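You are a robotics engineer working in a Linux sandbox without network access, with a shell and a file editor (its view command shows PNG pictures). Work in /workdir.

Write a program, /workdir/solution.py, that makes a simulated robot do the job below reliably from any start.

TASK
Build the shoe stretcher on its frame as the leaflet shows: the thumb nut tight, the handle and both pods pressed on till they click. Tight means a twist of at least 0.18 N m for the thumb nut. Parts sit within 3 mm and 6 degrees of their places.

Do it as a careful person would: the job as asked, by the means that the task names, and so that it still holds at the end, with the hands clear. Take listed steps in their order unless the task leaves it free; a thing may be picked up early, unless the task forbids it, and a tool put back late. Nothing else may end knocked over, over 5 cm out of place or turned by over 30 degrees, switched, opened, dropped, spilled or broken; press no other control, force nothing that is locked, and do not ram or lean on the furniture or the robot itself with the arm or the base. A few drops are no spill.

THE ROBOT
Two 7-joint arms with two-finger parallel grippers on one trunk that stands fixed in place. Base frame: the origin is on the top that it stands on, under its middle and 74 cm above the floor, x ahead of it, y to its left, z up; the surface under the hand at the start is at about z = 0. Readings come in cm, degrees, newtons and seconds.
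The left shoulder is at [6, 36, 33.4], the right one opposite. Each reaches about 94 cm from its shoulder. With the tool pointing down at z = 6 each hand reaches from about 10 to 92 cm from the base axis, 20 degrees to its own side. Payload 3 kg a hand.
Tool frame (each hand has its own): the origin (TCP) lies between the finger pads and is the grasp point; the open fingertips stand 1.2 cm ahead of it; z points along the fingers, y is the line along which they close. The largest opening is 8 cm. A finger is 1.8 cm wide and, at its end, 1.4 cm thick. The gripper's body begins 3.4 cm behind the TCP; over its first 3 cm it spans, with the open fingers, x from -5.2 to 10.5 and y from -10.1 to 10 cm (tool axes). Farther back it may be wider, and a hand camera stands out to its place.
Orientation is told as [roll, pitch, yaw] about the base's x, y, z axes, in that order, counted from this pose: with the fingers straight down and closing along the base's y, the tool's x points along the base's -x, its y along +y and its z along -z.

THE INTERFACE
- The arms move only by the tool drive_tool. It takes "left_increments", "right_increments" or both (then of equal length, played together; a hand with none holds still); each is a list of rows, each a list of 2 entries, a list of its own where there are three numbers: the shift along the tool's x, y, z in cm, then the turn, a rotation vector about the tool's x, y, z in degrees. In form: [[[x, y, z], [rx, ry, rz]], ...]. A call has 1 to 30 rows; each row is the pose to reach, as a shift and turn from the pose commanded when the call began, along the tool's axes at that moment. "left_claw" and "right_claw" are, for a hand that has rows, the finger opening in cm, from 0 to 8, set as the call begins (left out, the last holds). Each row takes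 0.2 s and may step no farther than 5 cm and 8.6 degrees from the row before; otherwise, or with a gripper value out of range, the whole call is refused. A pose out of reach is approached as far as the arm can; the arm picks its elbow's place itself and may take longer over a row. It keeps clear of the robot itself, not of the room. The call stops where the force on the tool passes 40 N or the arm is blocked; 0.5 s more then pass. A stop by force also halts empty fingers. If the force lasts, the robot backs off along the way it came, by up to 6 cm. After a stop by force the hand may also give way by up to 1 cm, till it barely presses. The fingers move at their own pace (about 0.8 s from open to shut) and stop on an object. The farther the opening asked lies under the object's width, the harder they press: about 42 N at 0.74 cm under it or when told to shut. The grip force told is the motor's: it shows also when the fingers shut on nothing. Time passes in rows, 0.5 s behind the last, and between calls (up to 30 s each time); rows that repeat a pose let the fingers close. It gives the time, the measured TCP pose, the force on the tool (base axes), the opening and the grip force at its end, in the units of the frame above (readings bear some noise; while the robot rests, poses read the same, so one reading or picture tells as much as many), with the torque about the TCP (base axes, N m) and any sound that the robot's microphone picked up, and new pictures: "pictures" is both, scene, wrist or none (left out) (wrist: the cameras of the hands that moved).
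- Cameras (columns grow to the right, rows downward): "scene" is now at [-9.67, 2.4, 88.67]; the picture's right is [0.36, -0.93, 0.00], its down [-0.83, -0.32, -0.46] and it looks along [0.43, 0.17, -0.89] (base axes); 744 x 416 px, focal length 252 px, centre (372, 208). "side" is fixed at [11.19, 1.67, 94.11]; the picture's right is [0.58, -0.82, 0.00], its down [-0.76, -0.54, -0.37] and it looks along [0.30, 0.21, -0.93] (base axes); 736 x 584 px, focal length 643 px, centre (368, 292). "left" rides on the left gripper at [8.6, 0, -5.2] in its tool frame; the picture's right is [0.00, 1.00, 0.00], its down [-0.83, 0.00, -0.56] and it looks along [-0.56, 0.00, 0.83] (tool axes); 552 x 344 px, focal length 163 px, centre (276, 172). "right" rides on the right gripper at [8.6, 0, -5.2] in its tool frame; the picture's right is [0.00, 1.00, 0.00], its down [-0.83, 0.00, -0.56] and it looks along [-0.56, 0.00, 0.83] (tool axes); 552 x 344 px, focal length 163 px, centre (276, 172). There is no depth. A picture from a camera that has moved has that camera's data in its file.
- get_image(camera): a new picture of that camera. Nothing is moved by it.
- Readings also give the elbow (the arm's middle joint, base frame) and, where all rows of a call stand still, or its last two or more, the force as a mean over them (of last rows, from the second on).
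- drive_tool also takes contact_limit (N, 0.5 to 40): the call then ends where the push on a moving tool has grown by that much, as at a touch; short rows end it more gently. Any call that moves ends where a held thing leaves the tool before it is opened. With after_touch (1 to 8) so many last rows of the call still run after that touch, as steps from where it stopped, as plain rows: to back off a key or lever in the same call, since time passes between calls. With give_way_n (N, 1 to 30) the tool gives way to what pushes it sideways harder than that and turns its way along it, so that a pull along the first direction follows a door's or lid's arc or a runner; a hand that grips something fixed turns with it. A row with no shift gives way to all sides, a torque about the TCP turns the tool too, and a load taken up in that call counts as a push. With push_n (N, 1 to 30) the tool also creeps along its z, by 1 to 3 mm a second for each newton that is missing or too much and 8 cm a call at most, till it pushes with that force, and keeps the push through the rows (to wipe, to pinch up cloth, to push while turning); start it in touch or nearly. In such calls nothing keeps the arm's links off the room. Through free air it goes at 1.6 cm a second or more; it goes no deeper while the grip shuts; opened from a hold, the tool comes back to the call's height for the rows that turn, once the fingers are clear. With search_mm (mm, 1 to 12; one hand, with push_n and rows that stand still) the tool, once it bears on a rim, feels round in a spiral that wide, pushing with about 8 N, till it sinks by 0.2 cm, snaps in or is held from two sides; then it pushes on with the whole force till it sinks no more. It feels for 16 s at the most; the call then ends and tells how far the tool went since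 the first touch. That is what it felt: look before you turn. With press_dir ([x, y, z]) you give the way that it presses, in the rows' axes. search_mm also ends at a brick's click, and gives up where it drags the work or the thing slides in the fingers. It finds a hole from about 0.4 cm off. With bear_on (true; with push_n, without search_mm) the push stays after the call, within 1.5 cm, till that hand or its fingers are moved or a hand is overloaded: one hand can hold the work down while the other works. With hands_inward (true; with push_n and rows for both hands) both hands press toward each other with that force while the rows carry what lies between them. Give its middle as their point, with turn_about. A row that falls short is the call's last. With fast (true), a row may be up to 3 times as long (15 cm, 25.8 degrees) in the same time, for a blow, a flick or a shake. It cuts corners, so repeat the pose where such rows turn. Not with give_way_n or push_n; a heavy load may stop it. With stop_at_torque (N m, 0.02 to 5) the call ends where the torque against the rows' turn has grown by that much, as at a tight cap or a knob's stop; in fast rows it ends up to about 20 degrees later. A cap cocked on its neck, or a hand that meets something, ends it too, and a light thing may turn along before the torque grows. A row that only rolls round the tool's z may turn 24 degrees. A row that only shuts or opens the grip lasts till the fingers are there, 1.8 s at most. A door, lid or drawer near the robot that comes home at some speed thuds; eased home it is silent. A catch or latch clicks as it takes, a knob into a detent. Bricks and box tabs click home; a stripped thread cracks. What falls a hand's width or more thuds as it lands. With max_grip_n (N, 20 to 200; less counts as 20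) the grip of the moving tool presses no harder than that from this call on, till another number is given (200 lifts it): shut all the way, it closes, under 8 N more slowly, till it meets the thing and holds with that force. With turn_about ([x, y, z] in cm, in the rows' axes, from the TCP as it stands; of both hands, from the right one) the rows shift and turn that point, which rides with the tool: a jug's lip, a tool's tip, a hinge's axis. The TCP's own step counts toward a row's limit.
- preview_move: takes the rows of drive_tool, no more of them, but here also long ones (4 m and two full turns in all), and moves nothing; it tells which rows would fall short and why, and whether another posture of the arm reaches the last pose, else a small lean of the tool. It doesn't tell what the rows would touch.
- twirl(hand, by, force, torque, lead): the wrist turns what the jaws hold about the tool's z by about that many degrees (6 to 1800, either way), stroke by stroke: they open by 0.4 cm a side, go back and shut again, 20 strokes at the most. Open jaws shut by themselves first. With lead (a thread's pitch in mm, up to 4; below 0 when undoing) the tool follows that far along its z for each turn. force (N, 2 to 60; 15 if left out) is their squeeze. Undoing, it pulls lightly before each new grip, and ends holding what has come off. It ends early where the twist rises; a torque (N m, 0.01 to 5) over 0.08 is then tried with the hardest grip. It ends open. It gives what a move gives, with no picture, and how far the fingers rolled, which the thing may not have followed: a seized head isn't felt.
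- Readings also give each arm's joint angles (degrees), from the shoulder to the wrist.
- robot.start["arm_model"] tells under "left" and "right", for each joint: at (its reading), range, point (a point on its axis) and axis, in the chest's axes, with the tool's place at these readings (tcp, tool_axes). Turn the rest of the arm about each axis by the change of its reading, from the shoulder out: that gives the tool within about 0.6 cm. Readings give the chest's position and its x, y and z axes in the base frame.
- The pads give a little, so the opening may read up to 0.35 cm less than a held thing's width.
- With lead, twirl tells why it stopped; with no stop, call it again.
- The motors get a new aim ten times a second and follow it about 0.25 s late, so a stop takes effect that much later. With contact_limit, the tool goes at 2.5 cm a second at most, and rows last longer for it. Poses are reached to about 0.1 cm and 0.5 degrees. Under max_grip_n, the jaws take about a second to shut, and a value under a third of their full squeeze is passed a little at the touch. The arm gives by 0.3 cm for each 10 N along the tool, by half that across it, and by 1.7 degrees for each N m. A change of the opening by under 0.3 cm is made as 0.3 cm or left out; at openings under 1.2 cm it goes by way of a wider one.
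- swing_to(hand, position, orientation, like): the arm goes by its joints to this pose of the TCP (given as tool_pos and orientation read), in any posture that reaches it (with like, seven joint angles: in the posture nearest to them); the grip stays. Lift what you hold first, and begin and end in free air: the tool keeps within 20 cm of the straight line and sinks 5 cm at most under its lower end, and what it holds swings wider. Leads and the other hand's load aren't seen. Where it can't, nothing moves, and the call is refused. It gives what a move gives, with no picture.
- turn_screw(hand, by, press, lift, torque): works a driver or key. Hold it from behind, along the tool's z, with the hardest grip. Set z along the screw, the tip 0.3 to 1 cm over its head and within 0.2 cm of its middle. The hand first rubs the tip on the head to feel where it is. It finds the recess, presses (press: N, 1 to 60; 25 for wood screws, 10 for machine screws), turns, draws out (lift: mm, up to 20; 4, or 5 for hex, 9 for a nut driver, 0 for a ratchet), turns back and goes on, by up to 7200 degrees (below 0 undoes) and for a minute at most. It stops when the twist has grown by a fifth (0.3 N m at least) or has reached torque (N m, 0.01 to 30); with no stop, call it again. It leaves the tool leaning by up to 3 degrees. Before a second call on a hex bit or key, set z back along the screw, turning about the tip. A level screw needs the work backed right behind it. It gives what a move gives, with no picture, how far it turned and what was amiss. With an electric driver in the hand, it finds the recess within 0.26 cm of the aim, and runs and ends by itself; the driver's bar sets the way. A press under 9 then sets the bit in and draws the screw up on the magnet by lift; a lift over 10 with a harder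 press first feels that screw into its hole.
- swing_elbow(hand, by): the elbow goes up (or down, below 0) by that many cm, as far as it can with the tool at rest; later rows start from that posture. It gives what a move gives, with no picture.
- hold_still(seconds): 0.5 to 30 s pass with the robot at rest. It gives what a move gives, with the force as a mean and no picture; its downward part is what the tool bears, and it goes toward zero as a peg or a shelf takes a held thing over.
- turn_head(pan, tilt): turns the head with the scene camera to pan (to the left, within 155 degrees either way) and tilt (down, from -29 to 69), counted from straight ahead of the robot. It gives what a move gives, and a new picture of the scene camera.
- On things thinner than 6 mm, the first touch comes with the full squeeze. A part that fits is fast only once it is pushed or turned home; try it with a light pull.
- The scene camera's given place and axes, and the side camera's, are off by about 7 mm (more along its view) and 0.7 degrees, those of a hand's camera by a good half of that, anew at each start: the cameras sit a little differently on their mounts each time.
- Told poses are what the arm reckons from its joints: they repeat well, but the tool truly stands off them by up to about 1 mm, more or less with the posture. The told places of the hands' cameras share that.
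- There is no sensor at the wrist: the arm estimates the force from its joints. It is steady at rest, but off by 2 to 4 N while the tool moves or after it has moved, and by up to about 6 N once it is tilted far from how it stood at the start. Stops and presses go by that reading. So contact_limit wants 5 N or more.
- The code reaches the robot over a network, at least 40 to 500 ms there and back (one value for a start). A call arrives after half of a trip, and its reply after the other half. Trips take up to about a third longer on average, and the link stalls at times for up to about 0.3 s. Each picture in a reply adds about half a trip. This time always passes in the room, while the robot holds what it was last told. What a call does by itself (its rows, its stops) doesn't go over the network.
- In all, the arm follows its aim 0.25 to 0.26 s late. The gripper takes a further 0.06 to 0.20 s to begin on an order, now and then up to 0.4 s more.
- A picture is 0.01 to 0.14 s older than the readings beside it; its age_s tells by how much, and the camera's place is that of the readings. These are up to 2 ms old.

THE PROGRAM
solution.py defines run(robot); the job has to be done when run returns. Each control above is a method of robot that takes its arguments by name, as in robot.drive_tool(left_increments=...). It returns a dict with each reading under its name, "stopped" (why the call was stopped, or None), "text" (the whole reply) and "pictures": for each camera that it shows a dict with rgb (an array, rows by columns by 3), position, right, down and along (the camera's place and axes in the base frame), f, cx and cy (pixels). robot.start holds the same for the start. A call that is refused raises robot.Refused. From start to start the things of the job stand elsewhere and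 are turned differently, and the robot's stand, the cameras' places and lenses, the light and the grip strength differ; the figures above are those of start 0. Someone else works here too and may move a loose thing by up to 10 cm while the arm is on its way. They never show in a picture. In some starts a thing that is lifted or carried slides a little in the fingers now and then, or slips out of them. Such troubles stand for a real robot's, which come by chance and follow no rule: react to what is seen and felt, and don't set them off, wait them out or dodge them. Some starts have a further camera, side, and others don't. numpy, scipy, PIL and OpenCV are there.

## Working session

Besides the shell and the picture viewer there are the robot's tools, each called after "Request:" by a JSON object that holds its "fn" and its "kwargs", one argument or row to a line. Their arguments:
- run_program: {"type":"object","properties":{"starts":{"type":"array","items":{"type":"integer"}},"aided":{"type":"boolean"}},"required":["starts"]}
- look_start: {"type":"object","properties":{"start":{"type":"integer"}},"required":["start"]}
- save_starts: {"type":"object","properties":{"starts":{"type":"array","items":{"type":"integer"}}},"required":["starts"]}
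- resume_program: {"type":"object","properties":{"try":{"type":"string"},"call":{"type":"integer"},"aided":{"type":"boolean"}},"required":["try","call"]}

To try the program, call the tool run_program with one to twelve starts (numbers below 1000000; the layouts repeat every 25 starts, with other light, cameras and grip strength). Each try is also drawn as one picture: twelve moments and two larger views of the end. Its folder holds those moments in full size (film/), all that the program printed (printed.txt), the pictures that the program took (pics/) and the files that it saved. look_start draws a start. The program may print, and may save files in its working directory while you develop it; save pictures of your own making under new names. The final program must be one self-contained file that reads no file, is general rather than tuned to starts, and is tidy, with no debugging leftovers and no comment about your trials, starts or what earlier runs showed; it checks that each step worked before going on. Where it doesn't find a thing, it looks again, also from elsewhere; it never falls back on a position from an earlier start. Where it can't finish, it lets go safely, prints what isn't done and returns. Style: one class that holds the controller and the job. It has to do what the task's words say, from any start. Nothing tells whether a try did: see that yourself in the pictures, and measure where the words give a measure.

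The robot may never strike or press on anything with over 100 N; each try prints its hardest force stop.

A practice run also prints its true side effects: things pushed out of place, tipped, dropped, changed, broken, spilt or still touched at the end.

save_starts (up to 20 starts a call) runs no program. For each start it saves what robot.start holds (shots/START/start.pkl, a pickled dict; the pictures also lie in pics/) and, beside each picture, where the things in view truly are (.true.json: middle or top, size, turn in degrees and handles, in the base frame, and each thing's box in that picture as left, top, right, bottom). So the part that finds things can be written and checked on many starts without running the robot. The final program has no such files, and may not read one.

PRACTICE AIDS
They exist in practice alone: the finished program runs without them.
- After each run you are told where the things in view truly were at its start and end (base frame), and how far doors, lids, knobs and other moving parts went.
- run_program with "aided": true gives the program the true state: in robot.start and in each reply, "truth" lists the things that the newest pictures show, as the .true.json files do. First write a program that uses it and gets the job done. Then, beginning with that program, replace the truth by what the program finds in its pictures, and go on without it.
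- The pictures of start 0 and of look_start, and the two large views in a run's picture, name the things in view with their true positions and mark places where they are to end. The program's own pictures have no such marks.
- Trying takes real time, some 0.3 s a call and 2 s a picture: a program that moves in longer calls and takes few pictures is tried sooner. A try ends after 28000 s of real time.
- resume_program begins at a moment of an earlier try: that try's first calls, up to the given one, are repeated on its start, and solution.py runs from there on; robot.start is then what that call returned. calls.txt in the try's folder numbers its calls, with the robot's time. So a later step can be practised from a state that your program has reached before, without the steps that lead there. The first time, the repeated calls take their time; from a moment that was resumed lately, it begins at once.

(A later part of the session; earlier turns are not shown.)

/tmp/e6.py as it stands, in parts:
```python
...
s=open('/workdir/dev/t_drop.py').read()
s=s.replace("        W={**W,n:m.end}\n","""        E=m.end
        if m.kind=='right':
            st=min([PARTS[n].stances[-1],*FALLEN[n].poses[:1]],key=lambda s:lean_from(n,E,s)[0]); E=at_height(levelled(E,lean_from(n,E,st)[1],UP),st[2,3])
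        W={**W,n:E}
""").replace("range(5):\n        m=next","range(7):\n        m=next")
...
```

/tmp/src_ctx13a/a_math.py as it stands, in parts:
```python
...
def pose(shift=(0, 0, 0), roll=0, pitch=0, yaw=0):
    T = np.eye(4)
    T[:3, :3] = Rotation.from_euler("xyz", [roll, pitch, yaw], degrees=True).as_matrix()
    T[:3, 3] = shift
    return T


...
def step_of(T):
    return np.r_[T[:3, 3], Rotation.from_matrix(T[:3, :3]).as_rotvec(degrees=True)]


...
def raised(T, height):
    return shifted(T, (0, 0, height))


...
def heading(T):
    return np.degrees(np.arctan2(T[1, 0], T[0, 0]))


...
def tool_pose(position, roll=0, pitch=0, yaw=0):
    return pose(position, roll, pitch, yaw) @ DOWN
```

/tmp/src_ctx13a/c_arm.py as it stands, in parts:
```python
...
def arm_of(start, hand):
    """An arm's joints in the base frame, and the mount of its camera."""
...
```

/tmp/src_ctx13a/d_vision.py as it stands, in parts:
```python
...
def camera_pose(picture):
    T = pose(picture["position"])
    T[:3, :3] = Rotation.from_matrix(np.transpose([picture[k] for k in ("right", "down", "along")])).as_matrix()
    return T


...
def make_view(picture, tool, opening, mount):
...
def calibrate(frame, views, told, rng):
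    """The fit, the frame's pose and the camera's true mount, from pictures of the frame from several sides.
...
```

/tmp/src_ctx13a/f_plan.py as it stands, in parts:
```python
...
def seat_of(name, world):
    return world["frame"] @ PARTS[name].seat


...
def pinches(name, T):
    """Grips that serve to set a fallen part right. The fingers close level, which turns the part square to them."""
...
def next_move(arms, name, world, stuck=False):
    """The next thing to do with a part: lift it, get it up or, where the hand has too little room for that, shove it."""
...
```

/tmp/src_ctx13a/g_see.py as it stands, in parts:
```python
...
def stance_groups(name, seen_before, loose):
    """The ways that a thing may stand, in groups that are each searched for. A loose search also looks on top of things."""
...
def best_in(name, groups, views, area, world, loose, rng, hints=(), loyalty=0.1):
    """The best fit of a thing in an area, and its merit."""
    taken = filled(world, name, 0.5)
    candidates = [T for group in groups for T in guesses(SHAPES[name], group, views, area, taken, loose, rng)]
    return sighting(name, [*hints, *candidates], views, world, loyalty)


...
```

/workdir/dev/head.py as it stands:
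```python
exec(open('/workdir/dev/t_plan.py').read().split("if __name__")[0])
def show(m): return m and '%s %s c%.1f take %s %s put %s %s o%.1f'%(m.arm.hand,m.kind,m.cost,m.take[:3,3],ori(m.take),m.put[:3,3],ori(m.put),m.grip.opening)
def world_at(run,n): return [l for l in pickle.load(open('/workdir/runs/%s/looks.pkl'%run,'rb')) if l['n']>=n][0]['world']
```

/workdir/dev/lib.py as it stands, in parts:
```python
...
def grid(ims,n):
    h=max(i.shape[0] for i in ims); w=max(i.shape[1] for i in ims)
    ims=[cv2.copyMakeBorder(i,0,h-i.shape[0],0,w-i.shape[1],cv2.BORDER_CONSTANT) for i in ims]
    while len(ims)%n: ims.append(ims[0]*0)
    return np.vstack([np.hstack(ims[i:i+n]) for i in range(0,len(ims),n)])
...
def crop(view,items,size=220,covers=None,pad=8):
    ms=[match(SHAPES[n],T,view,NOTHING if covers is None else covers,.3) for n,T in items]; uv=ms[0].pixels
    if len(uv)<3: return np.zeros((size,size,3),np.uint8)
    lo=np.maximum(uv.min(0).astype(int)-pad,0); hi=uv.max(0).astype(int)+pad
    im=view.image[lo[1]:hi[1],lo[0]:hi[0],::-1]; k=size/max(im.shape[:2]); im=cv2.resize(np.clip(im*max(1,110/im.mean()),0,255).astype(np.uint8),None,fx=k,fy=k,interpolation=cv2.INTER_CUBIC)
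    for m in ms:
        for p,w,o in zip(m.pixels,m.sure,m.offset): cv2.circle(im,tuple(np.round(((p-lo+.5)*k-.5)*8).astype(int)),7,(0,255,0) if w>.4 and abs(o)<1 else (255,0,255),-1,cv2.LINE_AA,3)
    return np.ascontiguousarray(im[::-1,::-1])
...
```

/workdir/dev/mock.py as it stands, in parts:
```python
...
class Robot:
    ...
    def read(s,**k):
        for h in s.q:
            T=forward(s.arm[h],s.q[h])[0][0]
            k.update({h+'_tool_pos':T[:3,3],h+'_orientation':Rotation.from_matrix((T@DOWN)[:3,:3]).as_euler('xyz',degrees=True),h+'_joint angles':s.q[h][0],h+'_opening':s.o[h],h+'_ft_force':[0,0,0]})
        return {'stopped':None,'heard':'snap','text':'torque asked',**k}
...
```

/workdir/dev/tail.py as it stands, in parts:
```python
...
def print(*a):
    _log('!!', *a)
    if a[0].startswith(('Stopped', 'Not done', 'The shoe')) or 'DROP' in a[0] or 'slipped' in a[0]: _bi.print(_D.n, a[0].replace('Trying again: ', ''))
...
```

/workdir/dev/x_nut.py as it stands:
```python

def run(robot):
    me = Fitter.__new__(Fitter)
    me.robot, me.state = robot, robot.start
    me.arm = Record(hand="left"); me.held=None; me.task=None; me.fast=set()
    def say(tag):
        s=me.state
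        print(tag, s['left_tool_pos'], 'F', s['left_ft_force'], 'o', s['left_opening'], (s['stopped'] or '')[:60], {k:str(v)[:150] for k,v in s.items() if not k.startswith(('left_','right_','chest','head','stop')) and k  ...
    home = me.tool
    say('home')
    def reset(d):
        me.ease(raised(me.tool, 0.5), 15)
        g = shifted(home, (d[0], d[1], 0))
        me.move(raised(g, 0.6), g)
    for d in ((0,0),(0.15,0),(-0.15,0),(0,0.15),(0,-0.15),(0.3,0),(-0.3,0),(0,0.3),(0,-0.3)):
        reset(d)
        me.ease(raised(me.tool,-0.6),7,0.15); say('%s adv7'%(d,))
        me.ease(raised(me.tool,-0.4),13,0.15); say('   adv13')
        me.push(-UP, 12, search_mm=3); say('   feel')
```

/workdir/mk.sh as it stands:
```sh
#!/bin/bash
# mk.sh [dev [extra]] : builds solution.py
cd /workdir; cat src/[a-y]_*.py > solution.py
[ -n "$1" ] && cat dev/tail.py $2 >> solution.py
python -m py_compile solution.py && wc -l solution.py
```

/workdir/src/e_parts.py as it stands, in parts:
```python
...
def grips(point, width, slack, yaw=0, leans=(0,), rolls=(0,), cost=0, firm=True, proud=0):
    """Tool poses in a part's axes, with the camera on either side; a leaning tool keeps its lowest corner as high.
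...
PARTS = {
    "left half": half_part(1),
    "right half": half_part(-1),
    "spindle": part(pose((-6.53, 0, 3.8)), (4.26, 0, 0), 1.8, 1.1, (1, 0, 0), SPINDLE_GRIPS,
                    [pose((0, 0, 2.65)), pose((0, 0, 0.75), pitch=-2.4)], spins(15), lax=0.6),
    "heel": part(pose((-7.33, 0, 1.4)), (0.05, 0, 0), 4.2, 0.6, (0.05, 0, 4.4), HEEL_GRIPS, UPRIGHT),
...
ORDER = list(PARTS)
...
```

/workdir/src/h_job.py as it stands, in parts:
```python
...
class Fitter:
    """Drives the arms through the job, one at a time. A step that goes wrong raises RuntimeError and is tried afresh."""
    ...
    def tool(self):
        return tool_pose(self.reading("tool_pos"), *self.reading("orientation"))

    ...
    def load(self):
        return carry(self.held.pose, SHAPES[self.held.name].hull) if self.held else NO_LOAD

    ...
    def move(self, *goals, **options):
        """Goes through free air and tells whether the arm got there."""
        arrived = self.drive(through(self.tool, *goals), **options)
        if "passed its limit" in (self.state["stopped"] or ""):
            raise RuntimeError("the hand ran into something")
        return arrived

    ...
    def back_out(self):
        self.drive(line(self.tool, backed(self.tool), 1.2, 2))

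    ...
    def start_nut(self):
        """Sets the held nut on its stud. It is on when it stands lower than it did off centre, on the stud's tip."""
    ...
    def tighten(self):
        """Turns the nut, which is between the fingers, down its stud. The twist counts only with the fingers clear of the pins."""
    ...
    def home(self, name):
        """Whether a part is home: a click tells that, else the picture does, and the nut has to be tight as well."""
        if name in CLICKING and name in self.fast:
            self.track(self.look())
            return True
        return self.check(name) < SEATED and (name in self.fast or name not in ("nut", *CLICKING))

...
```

```bash
cd /workdir; sed -n 1,135p src/f_plan.py
```

```text
# ---------------------------------------------------------------- keeping clear

CELL = 0.25
SPOTS = np.mgrid[-15:95:CELL, -70:115:CELL].transpose(1, 2, 0)
MAST = np.float32(100 * (norm(SPOTS - (1.6, 0.8), axis=2) < 5))
TRUNK = np.maximum(MAST, 42 * (norm(np.abs(SPOTS - (6, 0)) - (0, 36), axis=2) < 7.8))
HOME = {"left": (15, -20, 0, 135, 0, 65, -45), "right": (-15, -20, 0, 135, 0, 65, -45)}
PARKED = {"left": (-25, -33, -30, 142, -17, 68, -45), "right": (-42, -31, 13, 144, 8, 66, -33)}
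NO_LOAD = np.zeros((0, 3))

HAND = np.concatenate([skin(faces(rings)[0], 0.9)[0] for rings in (
    box(-2.2, 2.2, -10.2, 10.2, -4.4, -3.4), box(-3.2, 3.2, -10.2, 10.2, -10, -4.4), box(-5.2, -3.2, -1.6, 1.6, -9, -4.4),
    box(3.2, 7.2, -1.6, 1.6, -9, -5), box(7.2, 10.5, -1.6, 1.6, -8, -4.2), lathe([(4.6, -20), (4.6, -10)]))]
    + [np.linspace((x, -y, z), (x, y, z), 17) for x, y, z in
       ((-2.2, 10.2, -3.4), (2.2, 10.2, -3.4), (-3.2, 10.2, -4.4), (3.2, 10.2, -4.4), (-5.2, 1.6, -4.4), (10.5, 1.6, -4.2))])
FINGERS = np.concatenate([np.r_[skin(faces(rings)[0], 0.35)[0], rings[0]] for rings in fingers(0)])


def finger_points(opening):
    return FINGERS + np.outer(np.repeat([-0.5, 0.5], len(FINGERS) // 2), (0, opening, 0))


def cells(points):
    index = np.clip(np.round((points[..., :2] - SPOTS[0, 0]) / CELL).astype(int), 0, np.subtract(SPOTS.shape[:2], 1))
    return index[..., 0], index[..., 1]


def relief(things, heights=0):
    """A map of heights with some things on it."""
    heights = np.zeros(SPOTS.shape[:2], np.float32) + np.float32(heights)
    for name, T in things.items():
        points = carry(T, SHAPES[name].cloud)
        np.maximum.at(heights, cells(points), np.float32(points[:, 2]))
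    return Record(heights=heights, grown={}, for_arm=cv2.dilate(np.maximum(heights, MAST), disc(6)))


def terrain(world, without=()):
    """The relief of the things, of the leaflet and the wall behind the frame and of the work places on both sides."""
    along, across = carry(inv(world["frame"]), np.insert(SPOTS, 2, 0, axis=2))[..., :2].transpose(2, 0, 1)
    leaflets = np.clip(1.4 * (across - 17.7), 0, 27) * (across > 18.2) * ((np.abs(along + 2.2) < 21.5) | (along > 31) | (along < -44))
    leaflets[across > 38] = 100
    neighbours = np.select([along < -56, along < -45, along > 29.5], [7, 1.5, 2.4], 0)
    for name in PARTS.keys() & world.keys():
        centre = carry(world[name], SHAPES[name].centre)
        if neighbours[cells(centre + np.outer((-1, 1), (0, SHAPES[name].radius, 0)))].any():
            neighbours[norm(SPOTS - centre[:2], axis=2) < SHAPES[name].radius + 2] = 0
    return relief({name: T for name, T in world.items() if name not in without}, np.maximum(leaflets, neighbours))


def disc(radius):
    reach = int(radius / CELL)
    return np.uint8(np.hypot(*np.mgrid[-reach:reach + 1, -reach:reach + 1]) <= reach + 0.3)


def clearances(ground, poses, points, aside):
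    """For each pose, how high each of some points that ride with it stays over all that lies within aside of it."""
    if aside not in ground.grown:
        ground.grown[aside] = np.maximum(cv2.dilate(ground.heights, disc(aside)), TRUNK)
    points = carry(poses, points)
    return points[..., 2] - ground.grown[aside][cells(points)]


def headroom(ground, poses, points, aside):
    return clearances(ground, poses, points, aside).min(1)


def cramp(arm, ground, tools, width, opening, allowance=0):
    """A cost for how tightly the hand fits at each tool pose, infinite where it doesn't, and for mishaps at like poses."""
    cost = np.full(len(tools), np.inf)
    wrist = norm(tools[:, :2, 3] - 25 * tools[:, :2, 2] - arm.base, axis=1)
    rows = np.flatnonzero((tools[:, 2, 2] < -0.15) & (wrist > 24) & (wrist < 79))
    rows = rows[tools[rows, 2, 3] - 3.4 * tools[rows, 2, 2] > 10 * np.abs(tools[rows, 2, 1])]
    tips = np.r_[finger_points(width), finger_points(opening)]
    for price, finger_gap, hand_gap in ((6, 0, 0.25), (3, 0.25, 0.5), (1, 0.25, 1), (0, 0.5, 1.5)):
        rows = rows[headroom(ground, tools[rows], HAND, hand_gap) > 0.15 + hand_gap / 2]
        rows = rows[headroom(ground, tools[rows], tips, finger_gap * (not allowance)) > 0.04 - allowance]
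        cost[rows] = price + 8 * np.abs(tools[rows, 2, 1]) + np.maximum(0, np.abs(wrist[rows] - 52) - 22) / 2
    for T in arm.mishaps:
        cost += 3 * np.exp(-(norm(tools[:, :3, 3] - T[:3, 3], axis=1) / 3) ** 2 - (turns_between(T[None], tools)[0] / 25) ** 2)
    return cost


def leeway(arm, ground, joints):
    """For rows of joint angles, about how many cm the arm is from its limits, from itself and from the room."""
    column, limb = arm_balls(arm, joints)
    own = norm(column[:, :, None] - limb[:, None], axis=3) - COLUMN_RADII[:, None] - LIMB_RADII
    room = limb[:, :9, 2] - LIMB_RADII[:9] - ground.for_arm[cells(limb[:, :9])] - 1.5
    limits = np.minimum(joints - arm.low, arm.high - joints) / 4 - 0.4
    return np.minimum.reduce([own.min((1, 2)), room.min(1), limits.min(1)])


def follow(arm, ground, joints, path):
    """For each posture, the least leeway while the tool follows a path (below zero where it can't) and the last angles."""
    least, joints = np.full(len(joints), 3.0), joints.copy()
    for tool in path:
        rows = np.flatnonzero(least > -1)
        if not len(rows):
            break
        joints[rows], there = inverse(arm, tool, joints[rows], 4)
        least[rows] = np.where(there, np.minimum(least[rows], leeway(arm, ground, joints[rows])), -9)
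    return least, joints


def ways(ground, A, B, opening, load=NO_LOAD):
    """Paths from over A to over B that stay as low as the hand and its load allow, the plainest first."""
    yaw = (heading(B @ pose(yaw=90)) - heading(A @ pose(yaw=90)) + 180) % 360 - 180
    tilt = step_of(inv(A) @ pose(yaw=-yaw) @ B)[3:]
    shift = B[:3, 3] - A[:3, 3]
    points = np.r_[HAND, finger_points(opening), load]
    for turn_at, turn in product((None, 0.5, 1, 0), [yaw] + [yaw - np.copysign(360, yaw)] * int(abs(yaw) > 30)):
        corners = np.array([(0, 0), (1, 1)] if turn_at is None else [(0, 0), (turn_at, 0), (turn_at, 1), (1, 1)], float)
        steps = (np.diff(corners, axis=0) * (norm(shift) / 3, (abs(turn) + norm(tilt)) / 8)).max(1)
        marks = np.r_[0, np.cumsum(steps + 1e-6)]
        at = np.linspace(0, marks[-1], 2 * int(np.ceil(marks[-1])) + 1)
        moved, turned = (np.interp(at, marks, share)[:, None] for share in corners.T)
        path = np.tile(A, (len(at), 1, 1))
        path[:, :3, :3] = (Rotation.from_euler("z", turned * turn, degrees=True).as_matrix() @ A[:3, :3]
                           @ Rotation.from_rotvec(turned * tilt, degrees=True).as_matrix())
        path[:, :3, 3] += moved * shift
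        needed = path[:, 2, 3] + np.maximum(0, 0.9 - headroom(ground, path, points, 1.25))
        gaps = np.abs(np.subtract.outer(np.arange(len(at)), np.arange(len(at))))
        path[:, 2, 3] = (needed - 1.2 * np.maximum(gaps - 2, 0)).max(1)
        if path[:, 2, 3].max() < max(A[2, 3], B[2, 3], 25) + 1:
            yield list(path[::2])


def through(*poses):
    """Rows along straight lines through poses, the first left out."""
    return [row for A, B in zip(poses, poses[1:]) for row in line(A, B, 4.5, 8.4)]


def backed(tool, distance=4.5):
    return tool @ pose((0, 0, -distance))
```

```bash
cd /workdir; export OMP_NUM_THREADS=1; cat > dev/t_716.py <<'E'
exec(open('/workdir/dev/lib.py').read())
exec(open('/workdir/dev/head.py').read())
import os
def pics(d):
    calls=[l.split() for l in open(d+'/calls.txt')]
    g=[int(c[0]) for c in calls if c[3]=='get_image']
    p=sorted((f for f in glob.glob(d+'/pics/*.png') if not os.path.basename(f).startswith('000')),key=lambda f:int(os.path.basename(f).split('_')[0]))
    out={}
    for n,f in zip(g,p):
        j=json.load(open(f[:-3]+'json')); j['rgb']=cv2.imread(f)[...,::-1]; j['hand']=os.path.basename(f)[4:-4]; out[n]=j
    return out
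def setup(d,fy):
    P=pics(d); ns=sorted(P)
    # nominal mount from the first survey picture, whose tool pose is known
    st=pickle.load(open(sorted(glob.glob('/workdir/shots/*/start.pkl'))[0],'rb'))
    m0=arm_of(st,'left').mount
    c=camera_pose(P[ns[0]]); m=inv(tool_pose((36,22,32)))@c
    print(step_of(inv(m0)@m))
    V=[make_view(P[n],camera_pose(P[n])@inv(m),8,m) for n in ns[1:10]]
    fit,frame,mount=calibrate(pose((36.5,fy,0),yaw=-90),V,m,np.random.default_rng(0))
    print(fit,frame[:3,3],heading(frame))
    return P,m,mount,frame
if __name__=='__main__':
    for d,fy in (('044_start716',19.8),('044_start718',9.8)):
        P,m,mount,frame=setup('runs/'+d,fy)
        pickle.dump((P,m,mount,frame),open('/tmp/%s.pk'%d,'wb'))
        print([(n,P[n]['hand'][0]) for n in P if n>195])
E
python dev/t_716.py
```

```text
[ 0.03 -0.08 -0.   -0.27  0.13  0.01]
0.7787851419392314 [36.64 19.76  0.  ] -90.1029787059077
[(196, 'l'), (198, 'l'), (200, 'l'), (202, 'l'), (205, 'l'), (208, 'l'), (210, 'l'), (212, 'l'), (214, 'l'), (216, 'l'), (218, 'l'), (220, 'l'), (222, 'l'), (224, 'l'), (226, 'l'), (228, 'l'), (230, 'l'), (233, 'l'), (235, 'l'), (237, 'l'), (239, 'l'), (241, 'l'), (243, 'l'), (245, 'l'), (247, 'l'), (249, 'l'), (251, 'l'), (253, 'l'), (255, 'l'), (258, 'l'), (260, 'l'), (262, 'l'), (264, 'l'), (266, 'l'), (268, 'l'), (270, 'l')]
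[ 0.17 -0.19 -0.14 -0.11  0.04  0.11]
0.7189692016362221 [36.42  9.81  0.  ] -90.08660780160116
[(196, 'l'), (199, 'l'), (202, 'l'), (204, 'l'), (206, 'l'), (208, 'l'), (210, 'l'), (212, 'l'), (214, 'l'), (216, 'l'), (218, 'l'), (220, 'l'), (223, 'l'), (232, 'r'), (235, 'r'), (237, 'r'), (239, 'r'), (242, 'r'), (244, 'r'), (246, 'r'), (249, 'r'), (251, 'r'), (253, 'r'), (257, 'r'), (260, 'r'), (267, 'r'), (269, 'r'), (276, 'l'), (280, 'l'), (283, 'l'), (285, 'l'), (287, 'l'), (299, 'l'), (301, 'l'), (305, 'l'), (308, 'l'), (310, 'l'), (312, 'l'), (314, 'l'), (317, 'l'), (319, 'l'), (323, 'l'), (326, 'l'), (332, 'l'), (336, 'l'), (339, 'l'), (341, 'l'), (343, 'l'), (347, 'l'), (353, 'l'), (357, 'l'), (361, 'l'), (363, 'l'), (365, 'l'), (367, 'l'), (369, 'l'), (372, 'l'), (377, 'l'), (387, 'r'), (391, 'r'), (395, 'r'), (397, 'r'), (399, 'r'), (402, 'r'), (407, 'r')]
```

```bash
cd /workdir; export OMP_NUM_THREADS=1; sed -i 's/    print(step_of(inv(m0)@m))/    m=m0/' dev/t_716.py; python dev/t_716.py | cut -c1-100; python - <<'E'
import pickle,numpy as np
exec(open('/workdir/dev/lib.py').read())
P,m,mount,frame=pickle.load(open('/tmp/044_start716.pk','rb'))
open('dev/x_nut.py','w').write('''
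class _Biased(Fitter):
    bias = np.zeros(3)
    def aim(s, name, way, aside):
        s.count += 1
        return Fitter.aim(s, name, way, aside + s.bias)
def _main(robot):
    me = _Biased.__new__(_Biased)
    me.robot, me.state = robot, robot.start
    me.arm = Record(hand="left", mount=np.array(%r)); me.task="nut"; me.fast=set(); me.lost=set(); me.rng=np.random.default_rng(0)
    me.world={"frame":np.array(%r)}; me.mounted=ORDER[:5]
    for n in me.mounted: me.world[n]=seat_of(n,me.world)
    grip=PARTS["nut"].grips[0]
    me.held=Record(name="nut",grip=grip,pose=grip.holds); me.world["nut"]=me.tool@grip.holds
    for b in ((0,0),(0.1,0.1),(-0.15,0),(0,0.3),(0.1,-0.05),(0,0)):
        me.bias=np.r_[b,0]; me.count=0
        try: me.start_nut(); r='on'
        except RuntimeError as e: r=str(e)
        _bi.print(b,r,me.count,me.state['left_tool_pos'])
        last=me.tool
        if b is not None and me.count and (b,r)!=None and not (b==(0,0) and getattr(me,'again',0)): me.move(raised(me.tool,1.2))
        me.again=1
    me.world["nut"], me.held = me.tool @ me.held.pose, None
    me.tighten(); me.back_out()
    _bi.print('home', me.home("nut"))
'''%(mount.round(5).tolist(),frame.round(5).tolist()))
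E
./mk.sh dev dev/x_nut.py
cat > dev/t_716b.py <<'E'
exec(open('/workdir/dev/lib.py').read())
exec(open('/workdir/dev/head.py').read())
st=pickle.load(open(sorted(glob.glob('/workdir/shots/*/start.pkl'))[0],'rb'))
arms=[arm_of(st,h) for h in ('left','right')]
rng=np.random.default_rng(0); ims=[]; out=[]
for d,groups in (('044_start716',[(208,210,212),(214,216,218),(220,222,224)]),('044_start718',[(202,204,206),(208,210,212)])):
    P,m,mount,frame=pickle.load(open('/tmp/%s.pk'%d,'rb'))
    world={'frame':frame}
    for n in ORDER[:5]: world[n]=seat_of(n,world)
    for g in groups:
        V=[make_view(P[n],camera_pose(P[n])@inv(m),8,mount) for n in g]
        c=seat_of('nut',world)[:3,3]
        s,T=best_in('nut',stance_groups('nut',True,1),V,(c-13,c+13),world,1,rng,[seat_of('nut',world)])
        w={**world,'nut':T}; out.append(w)
        print(d,g,'%.2f'%s,T[:3,3],'axis',T[:3,0],'pinches',len(list(pinches('nut',T))),show(next_move(arms,'nut',w)),flush=True)
        ims+=[crop(v,[('nut',T)],pad=20) for v in V]
cv2.imwrite('pics/b716.png',grid(ims,6)); pickle.dump(out,open('/tmp/b716.pk','wb'))
E
(python dev/t_716b.py > /tmp/b716.txt 2>&1 &)
```

```text
0.7787851419392313 [36.64 19.76  0.  ] -90.1029787059077
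[(196, 'l'), (198, 'l'), (200, 'l'), (202, 'l'), (205, 'l'), (208, 'l'), (210, 'l'), (212, 'l'), (21
0.7189692016362212 [36.42  9.81  0.  ] -90.08660780160116
[(196, 'l'), (199, 'l'), (202, 'l'), (204, 'l'), (206, 'l'), (208, 'l'), (210, 'l'), (212, 'l'), (21
2120 solution.py
```

Request:
{"fn": "resume_program", "kwargs": {
  "try": "044_start716",
  "call": 199
}}

```text
start 716: the program ran to its end; ended at 668 s after 293 calls; force stops 0; side effects: none; picture: runs/046_start716/film.png
truly, at the start (base frame, cm): left toe half middle [48.8, -0.8, 2.2], turned -115.0 degrees; right toe half middle [20.4, 8.8, 2.2], turned -70.0 degrees; heel block middle [39.0, 39.9, 2.2], turned 16.0 degrees; cone spindle middle [23.0, 27.8, 2.6], turned 108.0 degrees; knurled wheel middle [48.9, 37.6, 3.4], turned 84.0 degrees; yoke plate middle [49.0, 31.2, 1.8], turned -89.0 degrees; thumb nut middle [33.5, 2.4, 0.7], turned -153.0 degrees; stretcher handle middle [18.7, 40.9, 2.6], turned 108.0 degrees; white bunion pod middle [41.5, 31.1, 0.8], turned -117.0 degrees; blue bunion pod middle [49.5, 44.8, 0.8], turned -91.0 degrees; leaflet middle [64.6, 22.0, 13.3], turned -90.0 degrees; wing nut middle [52.3, -15.1, 1.2], turned -90.0 degrees; rubber top piece middle [45.0, -13.0, 0.4], turned -80.0 degrees; pale lift middle [36.4, -13.0, 0.4], turned -95.0 degrees; stretcher frame middle [36.5, 19.8, 4.0], turned -90.0 degrees; green strap middle [43.5, 66.5, 0.4]
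truly, at the end (base frame, cm): left toe half middle [38.8, 12.4, 3.9], turned -90.0 degrees; right toe half middle [34.2, 12.4, 3.9], turned -90.0 degrees; heel block middle [36.5, 26.0, 3.7], turned -89.0 degrees; cone spindle middle [36.5, 25.3, 3.9], turned 6.0 degrees; knurled wheel middle [48.9, 37.6, 3.4], turned 40.0 degrees; yoke plate middle [36.5, 15.8, 6.2], turned -90.0 degrees; thumb nut middle [37.0, 15.7, 7.2], turned -163.0 degrees; stretcher handle middle [18.7, 40.9, 2.6], turned 105.0 degrees; blue bunion pod middle [49.5, 44.8, 0.8], turned -91.0 degrees; stretcher frame middle [36.5, 18.8, 4.2], turned -90.0 degrees; fittings board middle [49.1, 27.6, 1.0], turned -89.0 degrees; spindle rest middle [21.9, 31.2, 1.2], turned -71.0 degrees; leaflet middle [64.6, 22.0, 13.3], turned -90.0 degrees; pale lift middle [36.4, -13.0, 0.4], turned -95.0 degrees; rubber top piece middle [45.0, -13.0, 0.4], turned -80.0 degrees; dark lift middle [27.5, -12.9, 0.4], turned -83.0 degrees
(0, 0) the nut would not go on 14 [36.66, 15.53, 9.62]
(0.1, 0.1) on 6 [36.5, 15.72, 8.43]
(-0.15, 0) the nut would not go on 14 [36.53, 15.18, 9.88]
(0, 0.3) on 2 [36.5, 15.52, 8.69]
(0.1, -0.05) on 2 [36.59, 15.13, 8.7]
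(0, 0) the nut would not go on 14 [36.8, 15.22, 9.85]
n check
    raise RuntimeError(f"the {name} does not show on its seat")
RuntimeError: the nut does not show on its seat
```

```bash
cd /workdir; cp /tmp/final_a.py solution.py; cat /tmp/b716.txt; grep -E "cont=10|twirl" runs/046_start716/log.txt | sed -e 's/ q .*STOP/ STOP/' | cut -c1-190
```

```text
044_start716 (208, 210, 212) 2.19 [36.27 11.51  5.06] axis [ 0.52 -0.24  0.82] pinches 116 None
044_start716 (214, 216, 218) 2.08 [36.29 11.47  5.07] axis [ 0.5  -0.24  0.83] pinches 232 None
044_start716 (220, 222, 224) 2.42 [36.29 11.52  5.04] axis [ 0.5  -0.24  0.83] pinches 232 None
044_start718 (202, 204, 206) 2.32 [35.94 11.32  5.4 ] axis [0.09 0.04 1.  ] pinches 696 None
044_start718 (208, 210, 212) 2.22 [35.94 11.29  5.34] axis [0.05 0.09 1.  ] pinches 696 None
  4   391   . L drive incr=8 cont=10 > [36.82, 15.79, 8.43] [0.6, 1.4, 89.9] F [1.0, 1.6, 1.0] o 2.34 STOP stopped in row 5 (left hand): the force on the tool changed by as much as was asked
  9   395   . L drive incr=8 cont=10 > [36.5, 15.66, 8.41] [0.6, 1.4, 89.9] F [-1.1, 2.9, 2.2] o 2.34 STOP stopped in row 5 (left hand): the force on the tool changed by as much as was asked
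 14   400   . L drive incr=8 cont=10 > [36.36, 15.58, 8.44] [0.6, 1.4, 89.9] F [-0.3, 2.7, 4.4] o 2.34 STOP stopped in row 7 (left hand): the force on the tool changed by as much as was aske
 19   405   . L drive incr=8 cont=10 > [36.51, 15.58, 8.4] [0.6, 1.4, 89.9] F [1.5, 1.7, -0.4] o 2.34 STOP stopped in row 5 (left hand): the force on the tool changed by as much as was asked
 24   409   . L drive incr=8 cont=10 > [36.61, 15.42, 8.41] [0.6, 1.4, 89.9] F [-0.1, 0.5, 2.6] o 2.34 STOP stopped in row 6 (left hand): the force on the tool changed by as much as was aske
 29   414   . L drive incr=8 cont=10 > [36.45, 15.58, 8.44] [0.6, 1.4, 89.9] F [0.7, 0.9, 1.2] o 2.34 STOP stopped in row 5 (left hand): the force on the tool changed by as much as was asked
 38   422   . L drive incr=8 cont=10 > [36.37, 15.33, 8.44] [0.6, 1.4, 89.9] F [-0.6, 2.5, 0.2] o 2.34 STOP stopped in row 5 (left hand): the force on the tool changed by as much as was aske
 45   428   . L drive incr=8 cont=10 > [36.62, 15.48, 8.7] [0.6, 1.4, 89.9] F [-0.7, 1.3, 0.8] o 2.34 STOP stopped in row 5 (left hand): the force on the tool changed by as much as was asked
 50   432   . L drive incr=8 cont=10 > [36.3, 15.41, 8.69] [0.6, 1.4, 89.9] F [0.0, 1.8, -0.1] o 2.34 STOP stopped in row 5 (left hand): the force on the tool changed by as much as was asked
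 55   437   . L drive incr=8 cont=10 > [36.67, 15.57, 8.67] [0.6, 1.4, 89.9] F [0.2, 1.2, 0.7] o 2.34 STOP stopped in row 5 (left hand): the force on the tool changed by as much as was asked
 62   443   . L drive incr=8 cont=10 > [36.61, 15.28, 8.7] [0.5, 1.8, 90.0] F [0.1, 1.3, 1.9] o 2.34 STOP stopped in row 5 (left hand): the force on the tool changed by as much as was asked;
 67   448   . L drive incr=8 cont=10 > [36.43, 15.64, 8.69] [0.5, 1.8, 90.0] F [-1.0, 1.7, 1.2] o 2.34 STOP stopped in row 7 (left hand): the force on the tool changed by as much as was aske
 74   454   . L drive incr=8 cont=10 > [36.39, 15.34, 8.68] [0.5, 1.8, 90.0] F [0.2, 2.3, 0.8] o 2.34 STOP stopped in row 7 (left hand): the force on the tool changed by as much as was asked
 81   461   . L drive incr=8 cont=10 > [36.73, 15.54, 8.66] [0.5, 1.8, 90.0] F [-1.3, 1.4, 0.7] o 2.34 STOP stopped in row 5 (left hand): the force on the tool changed by as much as was aske
 89   468   . L drive incr=8 cont=10 > [36.96, 15.59, 8.68] [0.5, 1.8, 90.0] F [0.4, 2.0, 0.6] o 2.34 STOP stopped in row 5 (left hand): the force on the tool changed by as much as was asked
 94   472   . L drive incr=8 cont=10 > [36.61, 15.63, 8.66] [0.5, 1.8, 90.0] F [-1.0, 2.5, 0.1] o 2.34 STOP stopped in row 5 (left hand): the force on the tool changed by as much as was aske
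 99   477   . L drive incr=8 cont=10 > [36.46, 15.54, 8.67] [0.5, 1.8, 90.0] F [0.9, 2.8, 0.2] o 2.34 STOP stopped in row 5 (left hand): the force on the tool changed by as much as was asked
104   482   . L drive incr=8 cont=10 > [36.66, 15.69, 8.67] [0.5, 1.8, 90.0] F [-0.2, 2.6, 0.7] o 2.34 STOP stopped in row 5 (left hand): the force on the tool changed by as much as was aske
109   486   . L drive incr=8 cont=10 > [36.73, 15.49, 8.67] [0.5, 1.8, 90.0] F [-1.5, 2.7, 4.6] o 2.34 STOP stopped in row 6 (left hand): the force on the tool changed by as much as was aske
114   491   . L drive incr=8 cont=10 > [36.5, 15.72, 8.43] [0.3, 1.8, 90.0] F [-1.3, 2.8, 1.9] o 2.34 STOP stopped in row 6 (left hand): the force on the tool changed by as much as was asked
119   496   . L drive incr=8 cont=10 > [36.67, 15.26, 8.96] [0.5, 1.8, 90.0] F [0.1, 2.7, 1.2] o 2.34 STOP stopped in row 6 (left hand): the force on the tool changed by as much as was asked
124   500   . L drive incr=8 cont=10 > [36.3, 15.16, 8.95] [0.5, 1.8, 90.0] F [-0.7, 0.7, 0.5] o 2.34 STOP stopped in row 5 (left hand): the force on the tool changed by as much as was asked
129   505   . L drive incr=8 cont=10 > [36.23, 15.19, 8.96] [0.5, 1.8, 90.0] F [0.6, 1.3, 0.9] o 2.34 STOP stopped in row 7 (left hand): the force on the tool changed by as much as was asked
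134   510   . L drive incr=8 cont=10 > [36.41, 15.31, 8.95] [0.5, 1.8, 90.0] F [-0.4, 2.0, 3.3] o 2.34 STOP stopped in row 7 (left hand): the force on the tool changed by as much as was aske
139   514   . L drive incr=8 cont=10 > [36.43, 15.02, 8.95] [0.5, 1.8, 90.0] F [0.6, 1.4, 1.3] o 2.34 STOP stopped in row 6 (left hand): the force on the tool changed by as much as was asked
144   519   . L drive incr=8 cont=10 > [36.27, 15.25, 8.95] [0.5, 1.8, 90.0] F [-0.2, 1.7, 1.6] o 2.34 STOP stopped in row 7 (left hand): the force on the tool changed by as much as was aske
149   524   . L drive incr=8 cont=10 > [36.34, 15.02, 8.94] [0.5, 1.8, 90.0] F [0.2, 0.8, 0.2] o 2.34 STOP stopped in row 5 (left hand): the force on the tool changed by as much as was asked
154   529   . L drive incr=8 cont=10 > [36.5, 15.08, 8.93] [0.5, 1.8, 90.0] F [0.3, 3.5, 2.5] o 2.34 STOP stopped in row 7 (left hand): the force on the tool changed by as much as was asked;
159   534   . L drive incr=8 cont=10 > [36.14, 15.16, 8.94] [0.5, 1.8, 90.0] F [0.3, 2.4, 2.2] o 2.34 STOP stopped in row 6 (left hand): the force on the tool changed by as much as was asked
164   538   . L drive incr=8 cont=10 > [36.5, 15.34, 8.95] [0.5, 1.8, 90.0] F [-1.6, 1.9, 1.4] o 2.34 STOP stopped in row 5 (left hand): the force on the tool changed by as much as was asked
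169   542   . L drive incr=8 cont=10 > [36.48, 14.9, 8.97] [0.5, 1.8, 90.0] F [-0.5, 1.4, 1.0] o 2.34 STOP stopped in row 5 (left hand): the force on the tool changed by as much as was asked
174   547   . L drive incr=8 cont=10 > [36.25, 15.37, 8.92] [0.5, 1.8, 90.0] F [-0.8, 2.2, -0.6] o 2.34 STOP stopped in row 6 (left hand): the force on the tool changed by as much as was ask
179   552   . L drive incr=8 cont=10 > [36.22, 14.92, 8.95] [0.5, 1.8, 90.0] F [-0.3, 0.6, 1.9] o 2.34 STOP stopped in row 7 (left hand): the force on the tool changed by as much as was aske
186   558   . L drive incr=8 cont=10 > [36.58, 15.15, 8.95] [0.5, 1.8, 90.0] F [-1.2, 0.6, 1.6] o 2.34 STOP stopped in row 5 (left hand): the force on the tool changed by as much as was aske
192   563   . L drive incr=8 cont=10 > [36.86, 15.42, 8.94] [0.5, 1.8, 90.0] F [-0.8, 1.7, 1.6] o 2.34 STOP stopped in row 5 (left hand): the force on the tool changed by as much as was aske
197   568   . L drive incr=8 cont=10 > [36.5, 15.52, 8.69] [0.4, 1.8, 90.0] F [-2.0, 3.2, 0.8] o 2.34 STOP stopped in row 7 (left hand): the force on the tool changed by as much as was asked
202   573   . L drive incr=8 cont=10 > [36.97, 15.18, 8.94] [0.1, 0.4, 90.0] F [0.7, 1.1, 1.8] o 2.34 STOP stopped in row 4 (left hand): the force on the tool changed by as much as was asked
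207   577   . L drive incr=8 cont=10 > [36.59, 15.13, 8.7] [0.1, 0.3, 90.0] F [-0.9, 2.8, 0.3] o 2.34 STOP stopped in row 6 (left hand): the force on the tool changed by as much as was asked
212   582   . L drive incr=8 cont=10 > [36.9, 15.29, 8.94] [-0.2, -1.4, 90.0] F [-0.7, 2.0, 1.6] o 2.34 STOP stopped in row 4 (left hand): the force on the tool changed by as much as was ask
217   586   . L drive incr=8 cont=10 > [36.52, 15.24, 8.96] [-0.2, -1.4, 90.0] F [-0.6, 1.7, 0.9] o 2.34 STOP stopped in row 4 (left hand): the force on the tool changed by as much as was as
222   590   . L drive incr=8 cont=10 > [36.42, 15.15, 8.95] [-0.2, -1.4, 90.0] F [-0.5, 0.6, 0.3] o 2.34 STOP stopped in row 4 (left hand): the force on the tool changed by as much as was as
227   595   . L drive incr=8 cont=10 > [36.66, 15.34, 8.93] [-0.2, -1.5, 90.0] F [-1.5, 1.7, 0.5] o 2.34 STOP stopped in row 4 (left hand): the force on the tool changed by as much as was as
232   599   . L drive incr=8 cont=10 > [36.6, 15.13, 8.95] [-0.2, -1.4, 90.0] F [-1.8, 1.1, 1.3] o 2.34 STOP stopped in row 4 (left hand): the force on the tool changed by as much as was ask
237   603   . L drive incr=8 cont=10 > [36.55, 15.26, 8.94] [-0.2, -1.4, 90.0] F [-0.4, 2.3, 0.5] o 2.34 STOP stopped in row 4 (left hand): the force on the tool changed by as much as was as
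244   609   . L drive incr=8 cont=10 > [36.48, 15.09, 8.94] [-0.2, -1.5, 90.0] F [-1.6, 3.4, 5.3] o 2.34 STOP stopped in row 5 (left hand): the force on the tool changed by as much as was as
251   615   . L drive incr=8 cont=10 > [36.65, 15.25, 8.94] [-0.2, -1.4, 90.0] F [-0.1, 1.1, 1.3] o 2.34 STOP stopped in row 4 (left hand): the force on the tool changed by as much as was as
260   622   . L drive incr=8 cont=10 > [36.34, 15.3, 8.95] [-0.2, -1.5, 90.0] F [0.0, 1.1, 2.0] o 2.34 STOP stopped in row 4 (left hand): the force on the tool changed by as much as was aske
265   627   . L drive incr=8 cont=10 > [36.74, 15.42, 8.93] [-0.2, -1.5, 90.0] F [-0.5, 1.3, 3.0] o 2.34 STOP stopped in row 5 (left hand): the force on the tool changed by as much as was as
270   631   . L drive incr=8 cont=10 > [36.65, 14.95, 8.92] [-0.2, -1.4, 90.0] F [-0.8, 1.0, 1.5] o 2.34 STOP stopped in row 5 (left hand): the force on the tool changed by as much as was as
275   636   . L drive incr=8 cont=10 > [36.44, 15.41, 8.95] [-0.2, -1.5, 90.0] F [-0.9, 0.4, 1.5] o 2.34 STOP stopped in row 4 (left hand): the force on the tool changed by as much as was as
284   643   . L drive incr=8 cont=10 > [36.43, 14.97, 8.95] [-0.2, -1.5, 90.0] F [-0.6, 1.2, 0.5] o 2.34 STOP stopped in row 5 (left hand): the force on the tool changed by as much as was as
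289   648   . L drive incr=8 cont=10 > [36.82, 15.24, 8.95] [-0.2, -1.4, 90.0] F [-1.3, 1.1, 1.4] o 2.34 STOP stopped in row 4 (left hand): the force on the tool changed by as much as was as
291   666   . L twirl by=720 forc=20 torq=0.3 lead=1.0 > [36.87, 15.24, 9.54] [-0.2, 1.0, -89.9] F [0.4, 1.7, 0.5] o 0.0 STOP the grip shut on nothing {'fingers rolled': '0.0', 'strokes': '0
```

```bash
cd /workdir; grep -E "MEAS|cont=10" runs/046_start716/log.txt | sed -e 's/ q .*STOP.*//; s/  */ /g; s/MEAS nut //; s/. L drive incr=8 cont=10//' | awk '{l[NR]=$0} END{for(i=1;i<=NR;i++) if (l[i+1] ~ / > /|| l[i] ~ / > /) print l[i]}' | cut -c1-175 | awk 'NR<=20 || (NR>36 && NR<48) || (NR>66 && NR<80) || NR>100'; tail -12 runs/046_start716/log.txt | cut -c1-200
```

```text
 3 389 s0.86 slid [-0.05 -0.07 0.03 0.36 -0.95 0.02] miss [-0.34 -0.04 -1.13] [ 0.4 -0.2 -0. ] fr [-0.08 0.13 -0.04] c [36.9 15.81 7.89] 
 4 391  > [36.82, 15.79, 8.43] [0.6, 1.4, 89.9] F [1.0, 1.6, 1.0] o 2.34
 8 393 s0.87 slid [-0.12 -0.09 0.07 0.39 -1.3 0.09] miss [-0.01 0.03 -1.14] [ 0. -0.2 0. ] fr [-0.07 0.11 -0.04] c [36.58 15.72 7.9 ] 
 9 395  > [36.5, 15.66, 8.41] [0.6, 1.4, 89.9] F [-1.1, 2.9, 2.2] o 2.34
 13 398 s0.87 slid [-0.17 -0.09 0.11 0.34 -1.63 0.14] miss [ 0.11 -0.01 -1.2 ] [-0.3 -0.2 0. ] fr [-0.09 0.14 -0.06] c [36.44 15.78 7.95] 
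 14 400  > [36.36, 15.58, 8.44] [0.6, 1.4, 89.9] F [-0.3, 2.7, 4.4] o 2.34
 18 402 s0.92 slid [-0.23 -0.09 0.14 0.45 -1.89 0.23] miss [-0.03 -0.09 -1.15] [-0.6 -0.1 0. ] fr [-0.08 0.12 -0.04] c [36.59 15.84 7.91] 
 19 405  > [36.51, 15.58, 8.4] [0.6, 1.4, 89.9] F [1.5, 1.7, -0.4] o 2.34
 23 407 s0.90 slid [-0.26 -0.09 0.16 0.52 -2.06 0.28] miss [-0.12 0.08 -1.17] [-0.7 -0. 0. ] fr [-0.09 0.12 -0.05] c [36.67 15.66 7.93] 
 24 409  > [36.61, 15.42, 8.41] [0.6, 1.4, 89.9] F [-0.1, 0.5, 2.6] o 2.34
 28 412 s0.88 slid [-0.28 -0.09 0.18 0.55 -2.17 0.36] miss [ 0.05 -0.11 -1.15] [-0.8 0. 0. ] fr [-0.09 0.12 -0.05] c [36.5 15.86 7.9 ] 
 29 414  > [36.45, 15.58, 8.44] [0.6, 1.4, 89.9] F [0.7, 0.9, 1.2] o 2.34
 37 420 s0.91 slid [-0.3 -0.09 0.19 0.55 -2.23 0.5 ] miss [-0. 0.12 -1.11] [-0.9 0. 0. ] fr [-0.08 0.11 -0.02] c [36.55 15.62 7.89] 
 38 422  > [36.37, 15.33, 8.44] [0.6, 1.4, 89.9] F [-0.6, 2.5, 0.2] o 2.34
 44 426 s0.91 slid [-0.27 -0.08 0.43 0.18 -2.39 0.5 ] miss [-0.11 -0.05 -1.15] [-1. -0.4 0. ] fr [-0.08 0.11 -0.04] c [36.68 15.78 7.9 ] 
 45 428  > [36.62, 15.48, 8.7] [0.6, 1.4, 89.9] F [-0.7, 1.3, 0.8] o 2.34
 49 430 s0.92 slid [-0.26 -0.08 0.42 0.02 -2.3 0.5 ] miss [ 0.22 -0.03 -1.15] [-0.9 -0.5 0. ] fr [-0.08 0.12 -0.04] c [36.33 15.77 7.91] 
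 50 432  > [36.3, 15.41, 8.69] [0.6, 1.4, 89.9] F [0.0, 1.8, -0.1] o 2.34
 54 434 s0.93 slid [-0.26 -0.08 0.42 -0.04 -2.33 0.49] miss [-0.13 -0.16 -1.19] [-0.9 -0.6 0. ] fr [-0.08 0.14 -0.05] c [36.69 15.92 7.94] 
 55 437  > [36.67, 15.57, 8.67] [0.6, 1.4, 89.9] F [0.2, 1.2, 0.7] o 2.34
108 484 s0.91 slid [-0.24 -0.08 0.41 -0.14 -2.64 0.21] miss [-0.23 -0.01 -1.16] [-0.9 -0.6 0. ] fr [-0.09 0.12 -0.04] c [36.78 15.75 7.91] 
109 486  > [36.73, 15.49, 8.67] [0.5, 1.8, 90.0] F [-1.5, 2.7, 4.6] o 2.34
113 489 s0.93 slid [-0.24 -0.08 0.41 -0.14 -2.65 0.19] miss [-0.01 -0.24 -1.14] [-0.9 -0.6 0. ] fr [-0.07 0.11 -0.03] c [36.58 15.97 7.91] 
114 491  > [36.5, 15.72, 8.43] [0.3, 1.8, 90.0] F [-1.3, 2.8, 1.9] o 2.34
118 494 s0.91 slid [-0.24 -0.08 0.41 -0.05 -1.06 0.2 ] miss [-0.16 -0.05 -1.2 ] [ 0.5 -0.5 0. ] fr [-0.09 -0.22 0.23] c [36.71 15.47 8.22] 
119 496  > [36.67, 15.26, 8.96] [0.5, 1.8, 90.0] F [0.1, 2.7, 1.2] o 2.34
123 498 s0.91 slid [-0.25 -0.08 0.42 0.05 -1.13 0.23] miss [ 0.19 0.02 -1.16] [ 0.5 -0.4 0. ] fr [-0.07 -0.23 0.22] c [36.38 15.39 8.18] 
124 500  > [36.3, 15.16, 8.95] [0.5, 1.8, 90.0] F [-0.7, 0.7, 0.5] o 2.34
128 503 s0.93 slid [-0.26 -0.08 0.42 0.08 -1.15 0.25] miss [ 0.23 -0.03 -1.07] [ 0.5 -0.4 0. ] fr [-0.09 -0.23 0.25] c [36.32 15.45 8.12] 
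129 505  > [36.23, 15.19, 8.96] [0.5, 1.8, 90.0] F [0.6, 1.3, 0.9] o 2.34
133 508 s0.93 slid [-0.26 -0.08 0.42 0.11 -1.15 0.29] miss [ 0.11 -0.16 -1.18] [ 0.4 -0.3 0. ] fr [-0.07 -0.24 0.26] c [36.46 15.57 8.24] 
185 556 s0.93 slid [-0.28 -0.08 0.43 0.05 -1.33 0.69] miss [-0.08 -0.01 -1.18] [ 0.2 -0.4 0. ] fr [-0.08 -0.24 0.23] c [36.64 15.42 8.21] 
186 558  > [36.58, 15.15, 8.95] [0.5, 1.8, 90.0] F [-1.2, 0.6, 1.6] o 2.34
191 561 s0.93 slid [-0.28 -0.08 0.43 -0. -1.26 0.72] miss [-0.36 -0.32 -1.13] [ 0.3 -0.4 0. ] fr [-0.07 -0.22 0.25] c [36.93 15.74 8.18] 
192 563  > [36.86, 15.42, 8.94] [0.5, 1.8, 90.0] F [-0.8, 1.7, 1.6] o 2.34
196 566 s0.92 slid [-0.28 -0.08 0.43 -0.08 -1.31 0.75] miss [-0.03 -0.33 -1.12] [ 0.3 -0.5 0. ] fr [-0.05 -0.26 0.23] c [36.62 15.72 8.15] 
197 568  > [36.5, 15.52, 8.69] [0.4, 1.8, 90.0] F [-2.0, 3.2, 0.8] o 2.34
201 571 s0.93 slid [-0.27 -0.08 0.43 -0.04 -0.28 0.77] miss [-0.47 0.02 -1.15] [-0.1 -0.2 0. ] fr [-0.04 -0.17 0.09] c [37.07 15.44 8.03] 
202 573  > [36.97, 15.18, 8.94] [0.1, 0.4, 90.0] F [0.7, 1.1, 1.8] o 2.34
206 575 s0.92 slid [-0.27 -0.08 0.43 -0.12 -0.27 0.75] miss [-0.06 0.06 -1.12] [-0.1 -0.2 0. ] fr [-0.02 -0.15 0.07] c [36.67 15.42 7.99] 
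207 577  > [36.59, 15.13, 8.7] [0.1, 0.3, 90.0] F [-0.9, 2.8, 0.3] o 2.34
211 580 s0.94 slid [-0.27 -0.08 0.43 -0.02 1.25 0.7 ] miss [-0.34 -0.06 -1.09] [-0.3 0.1 -0. ] fr [-0. -0.12 0.07] c [36.97 15.58 7.97] 
212 582  > [36.9, 15.29, 8.94] [-0.2, -1.4, 90.0] F [-0.7, 2.0, 1.6] o 2.34
216 584 s0.92 slid [-0.28 -0.08 0.43 0. 1.16 0.74] miss [ 0.04 0.04 -1.16] [-0.3 0.2 -0. ] fr [ 0.02 -0.11 0.07] c [36.61 15.49 8.03] 
283 641 s0.93 slid [-0.29 -0.08 0.45 0. 1.14 1.16] miss [ 0.11 0.25 -1.19] [-0.3 0.2 -0. ] fr [ 0.02 -0.11 0.05] c [36.54 15.28 8.04] 
284 643  > [36.43, 14.97, 8.95] [-0.2, -1.5, 90.0] F [-0.6, 1.2, 0.5] o 2.34
288 645 s0.91 slid [-0.29 -0.08 0.45 0.1 1.14 1.17] miss [-0.28 -0.03 -1.13] [-0.3 0.2 -0. ] fr [-0.01 -0.13 0.07] c [36.9 15.54 8. ] 
289 648  > [36.82, 15.24, 8.95] [-0.2, -1.4, 90.0] F [-1.3, 1.1, 1.4] o 2.34
         ~~~~~~~~~~~~~~~~~~~~~~~~~~~~~~~~~~~~~~~~~^^^^^^^^^^^^^^^
  File "solution.py", line 2120, in _main
    _bi.print('home', me.home("nut"))
                      ~~~~~~~^^^^^^^
  File "solution.py", line 1928, in home
    return self.check(name) < SEATED and (name in self.fast or name not in ("nut", *CLICKING))
           ~~~~~~~~~~^^^^^^
  File "solution.py", line 1714, in check
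    raise RuntimeError(f"the {name} does not show on its seat")
RuntimeError: the nut does not show on its seat

293   668 END cpu 59
```

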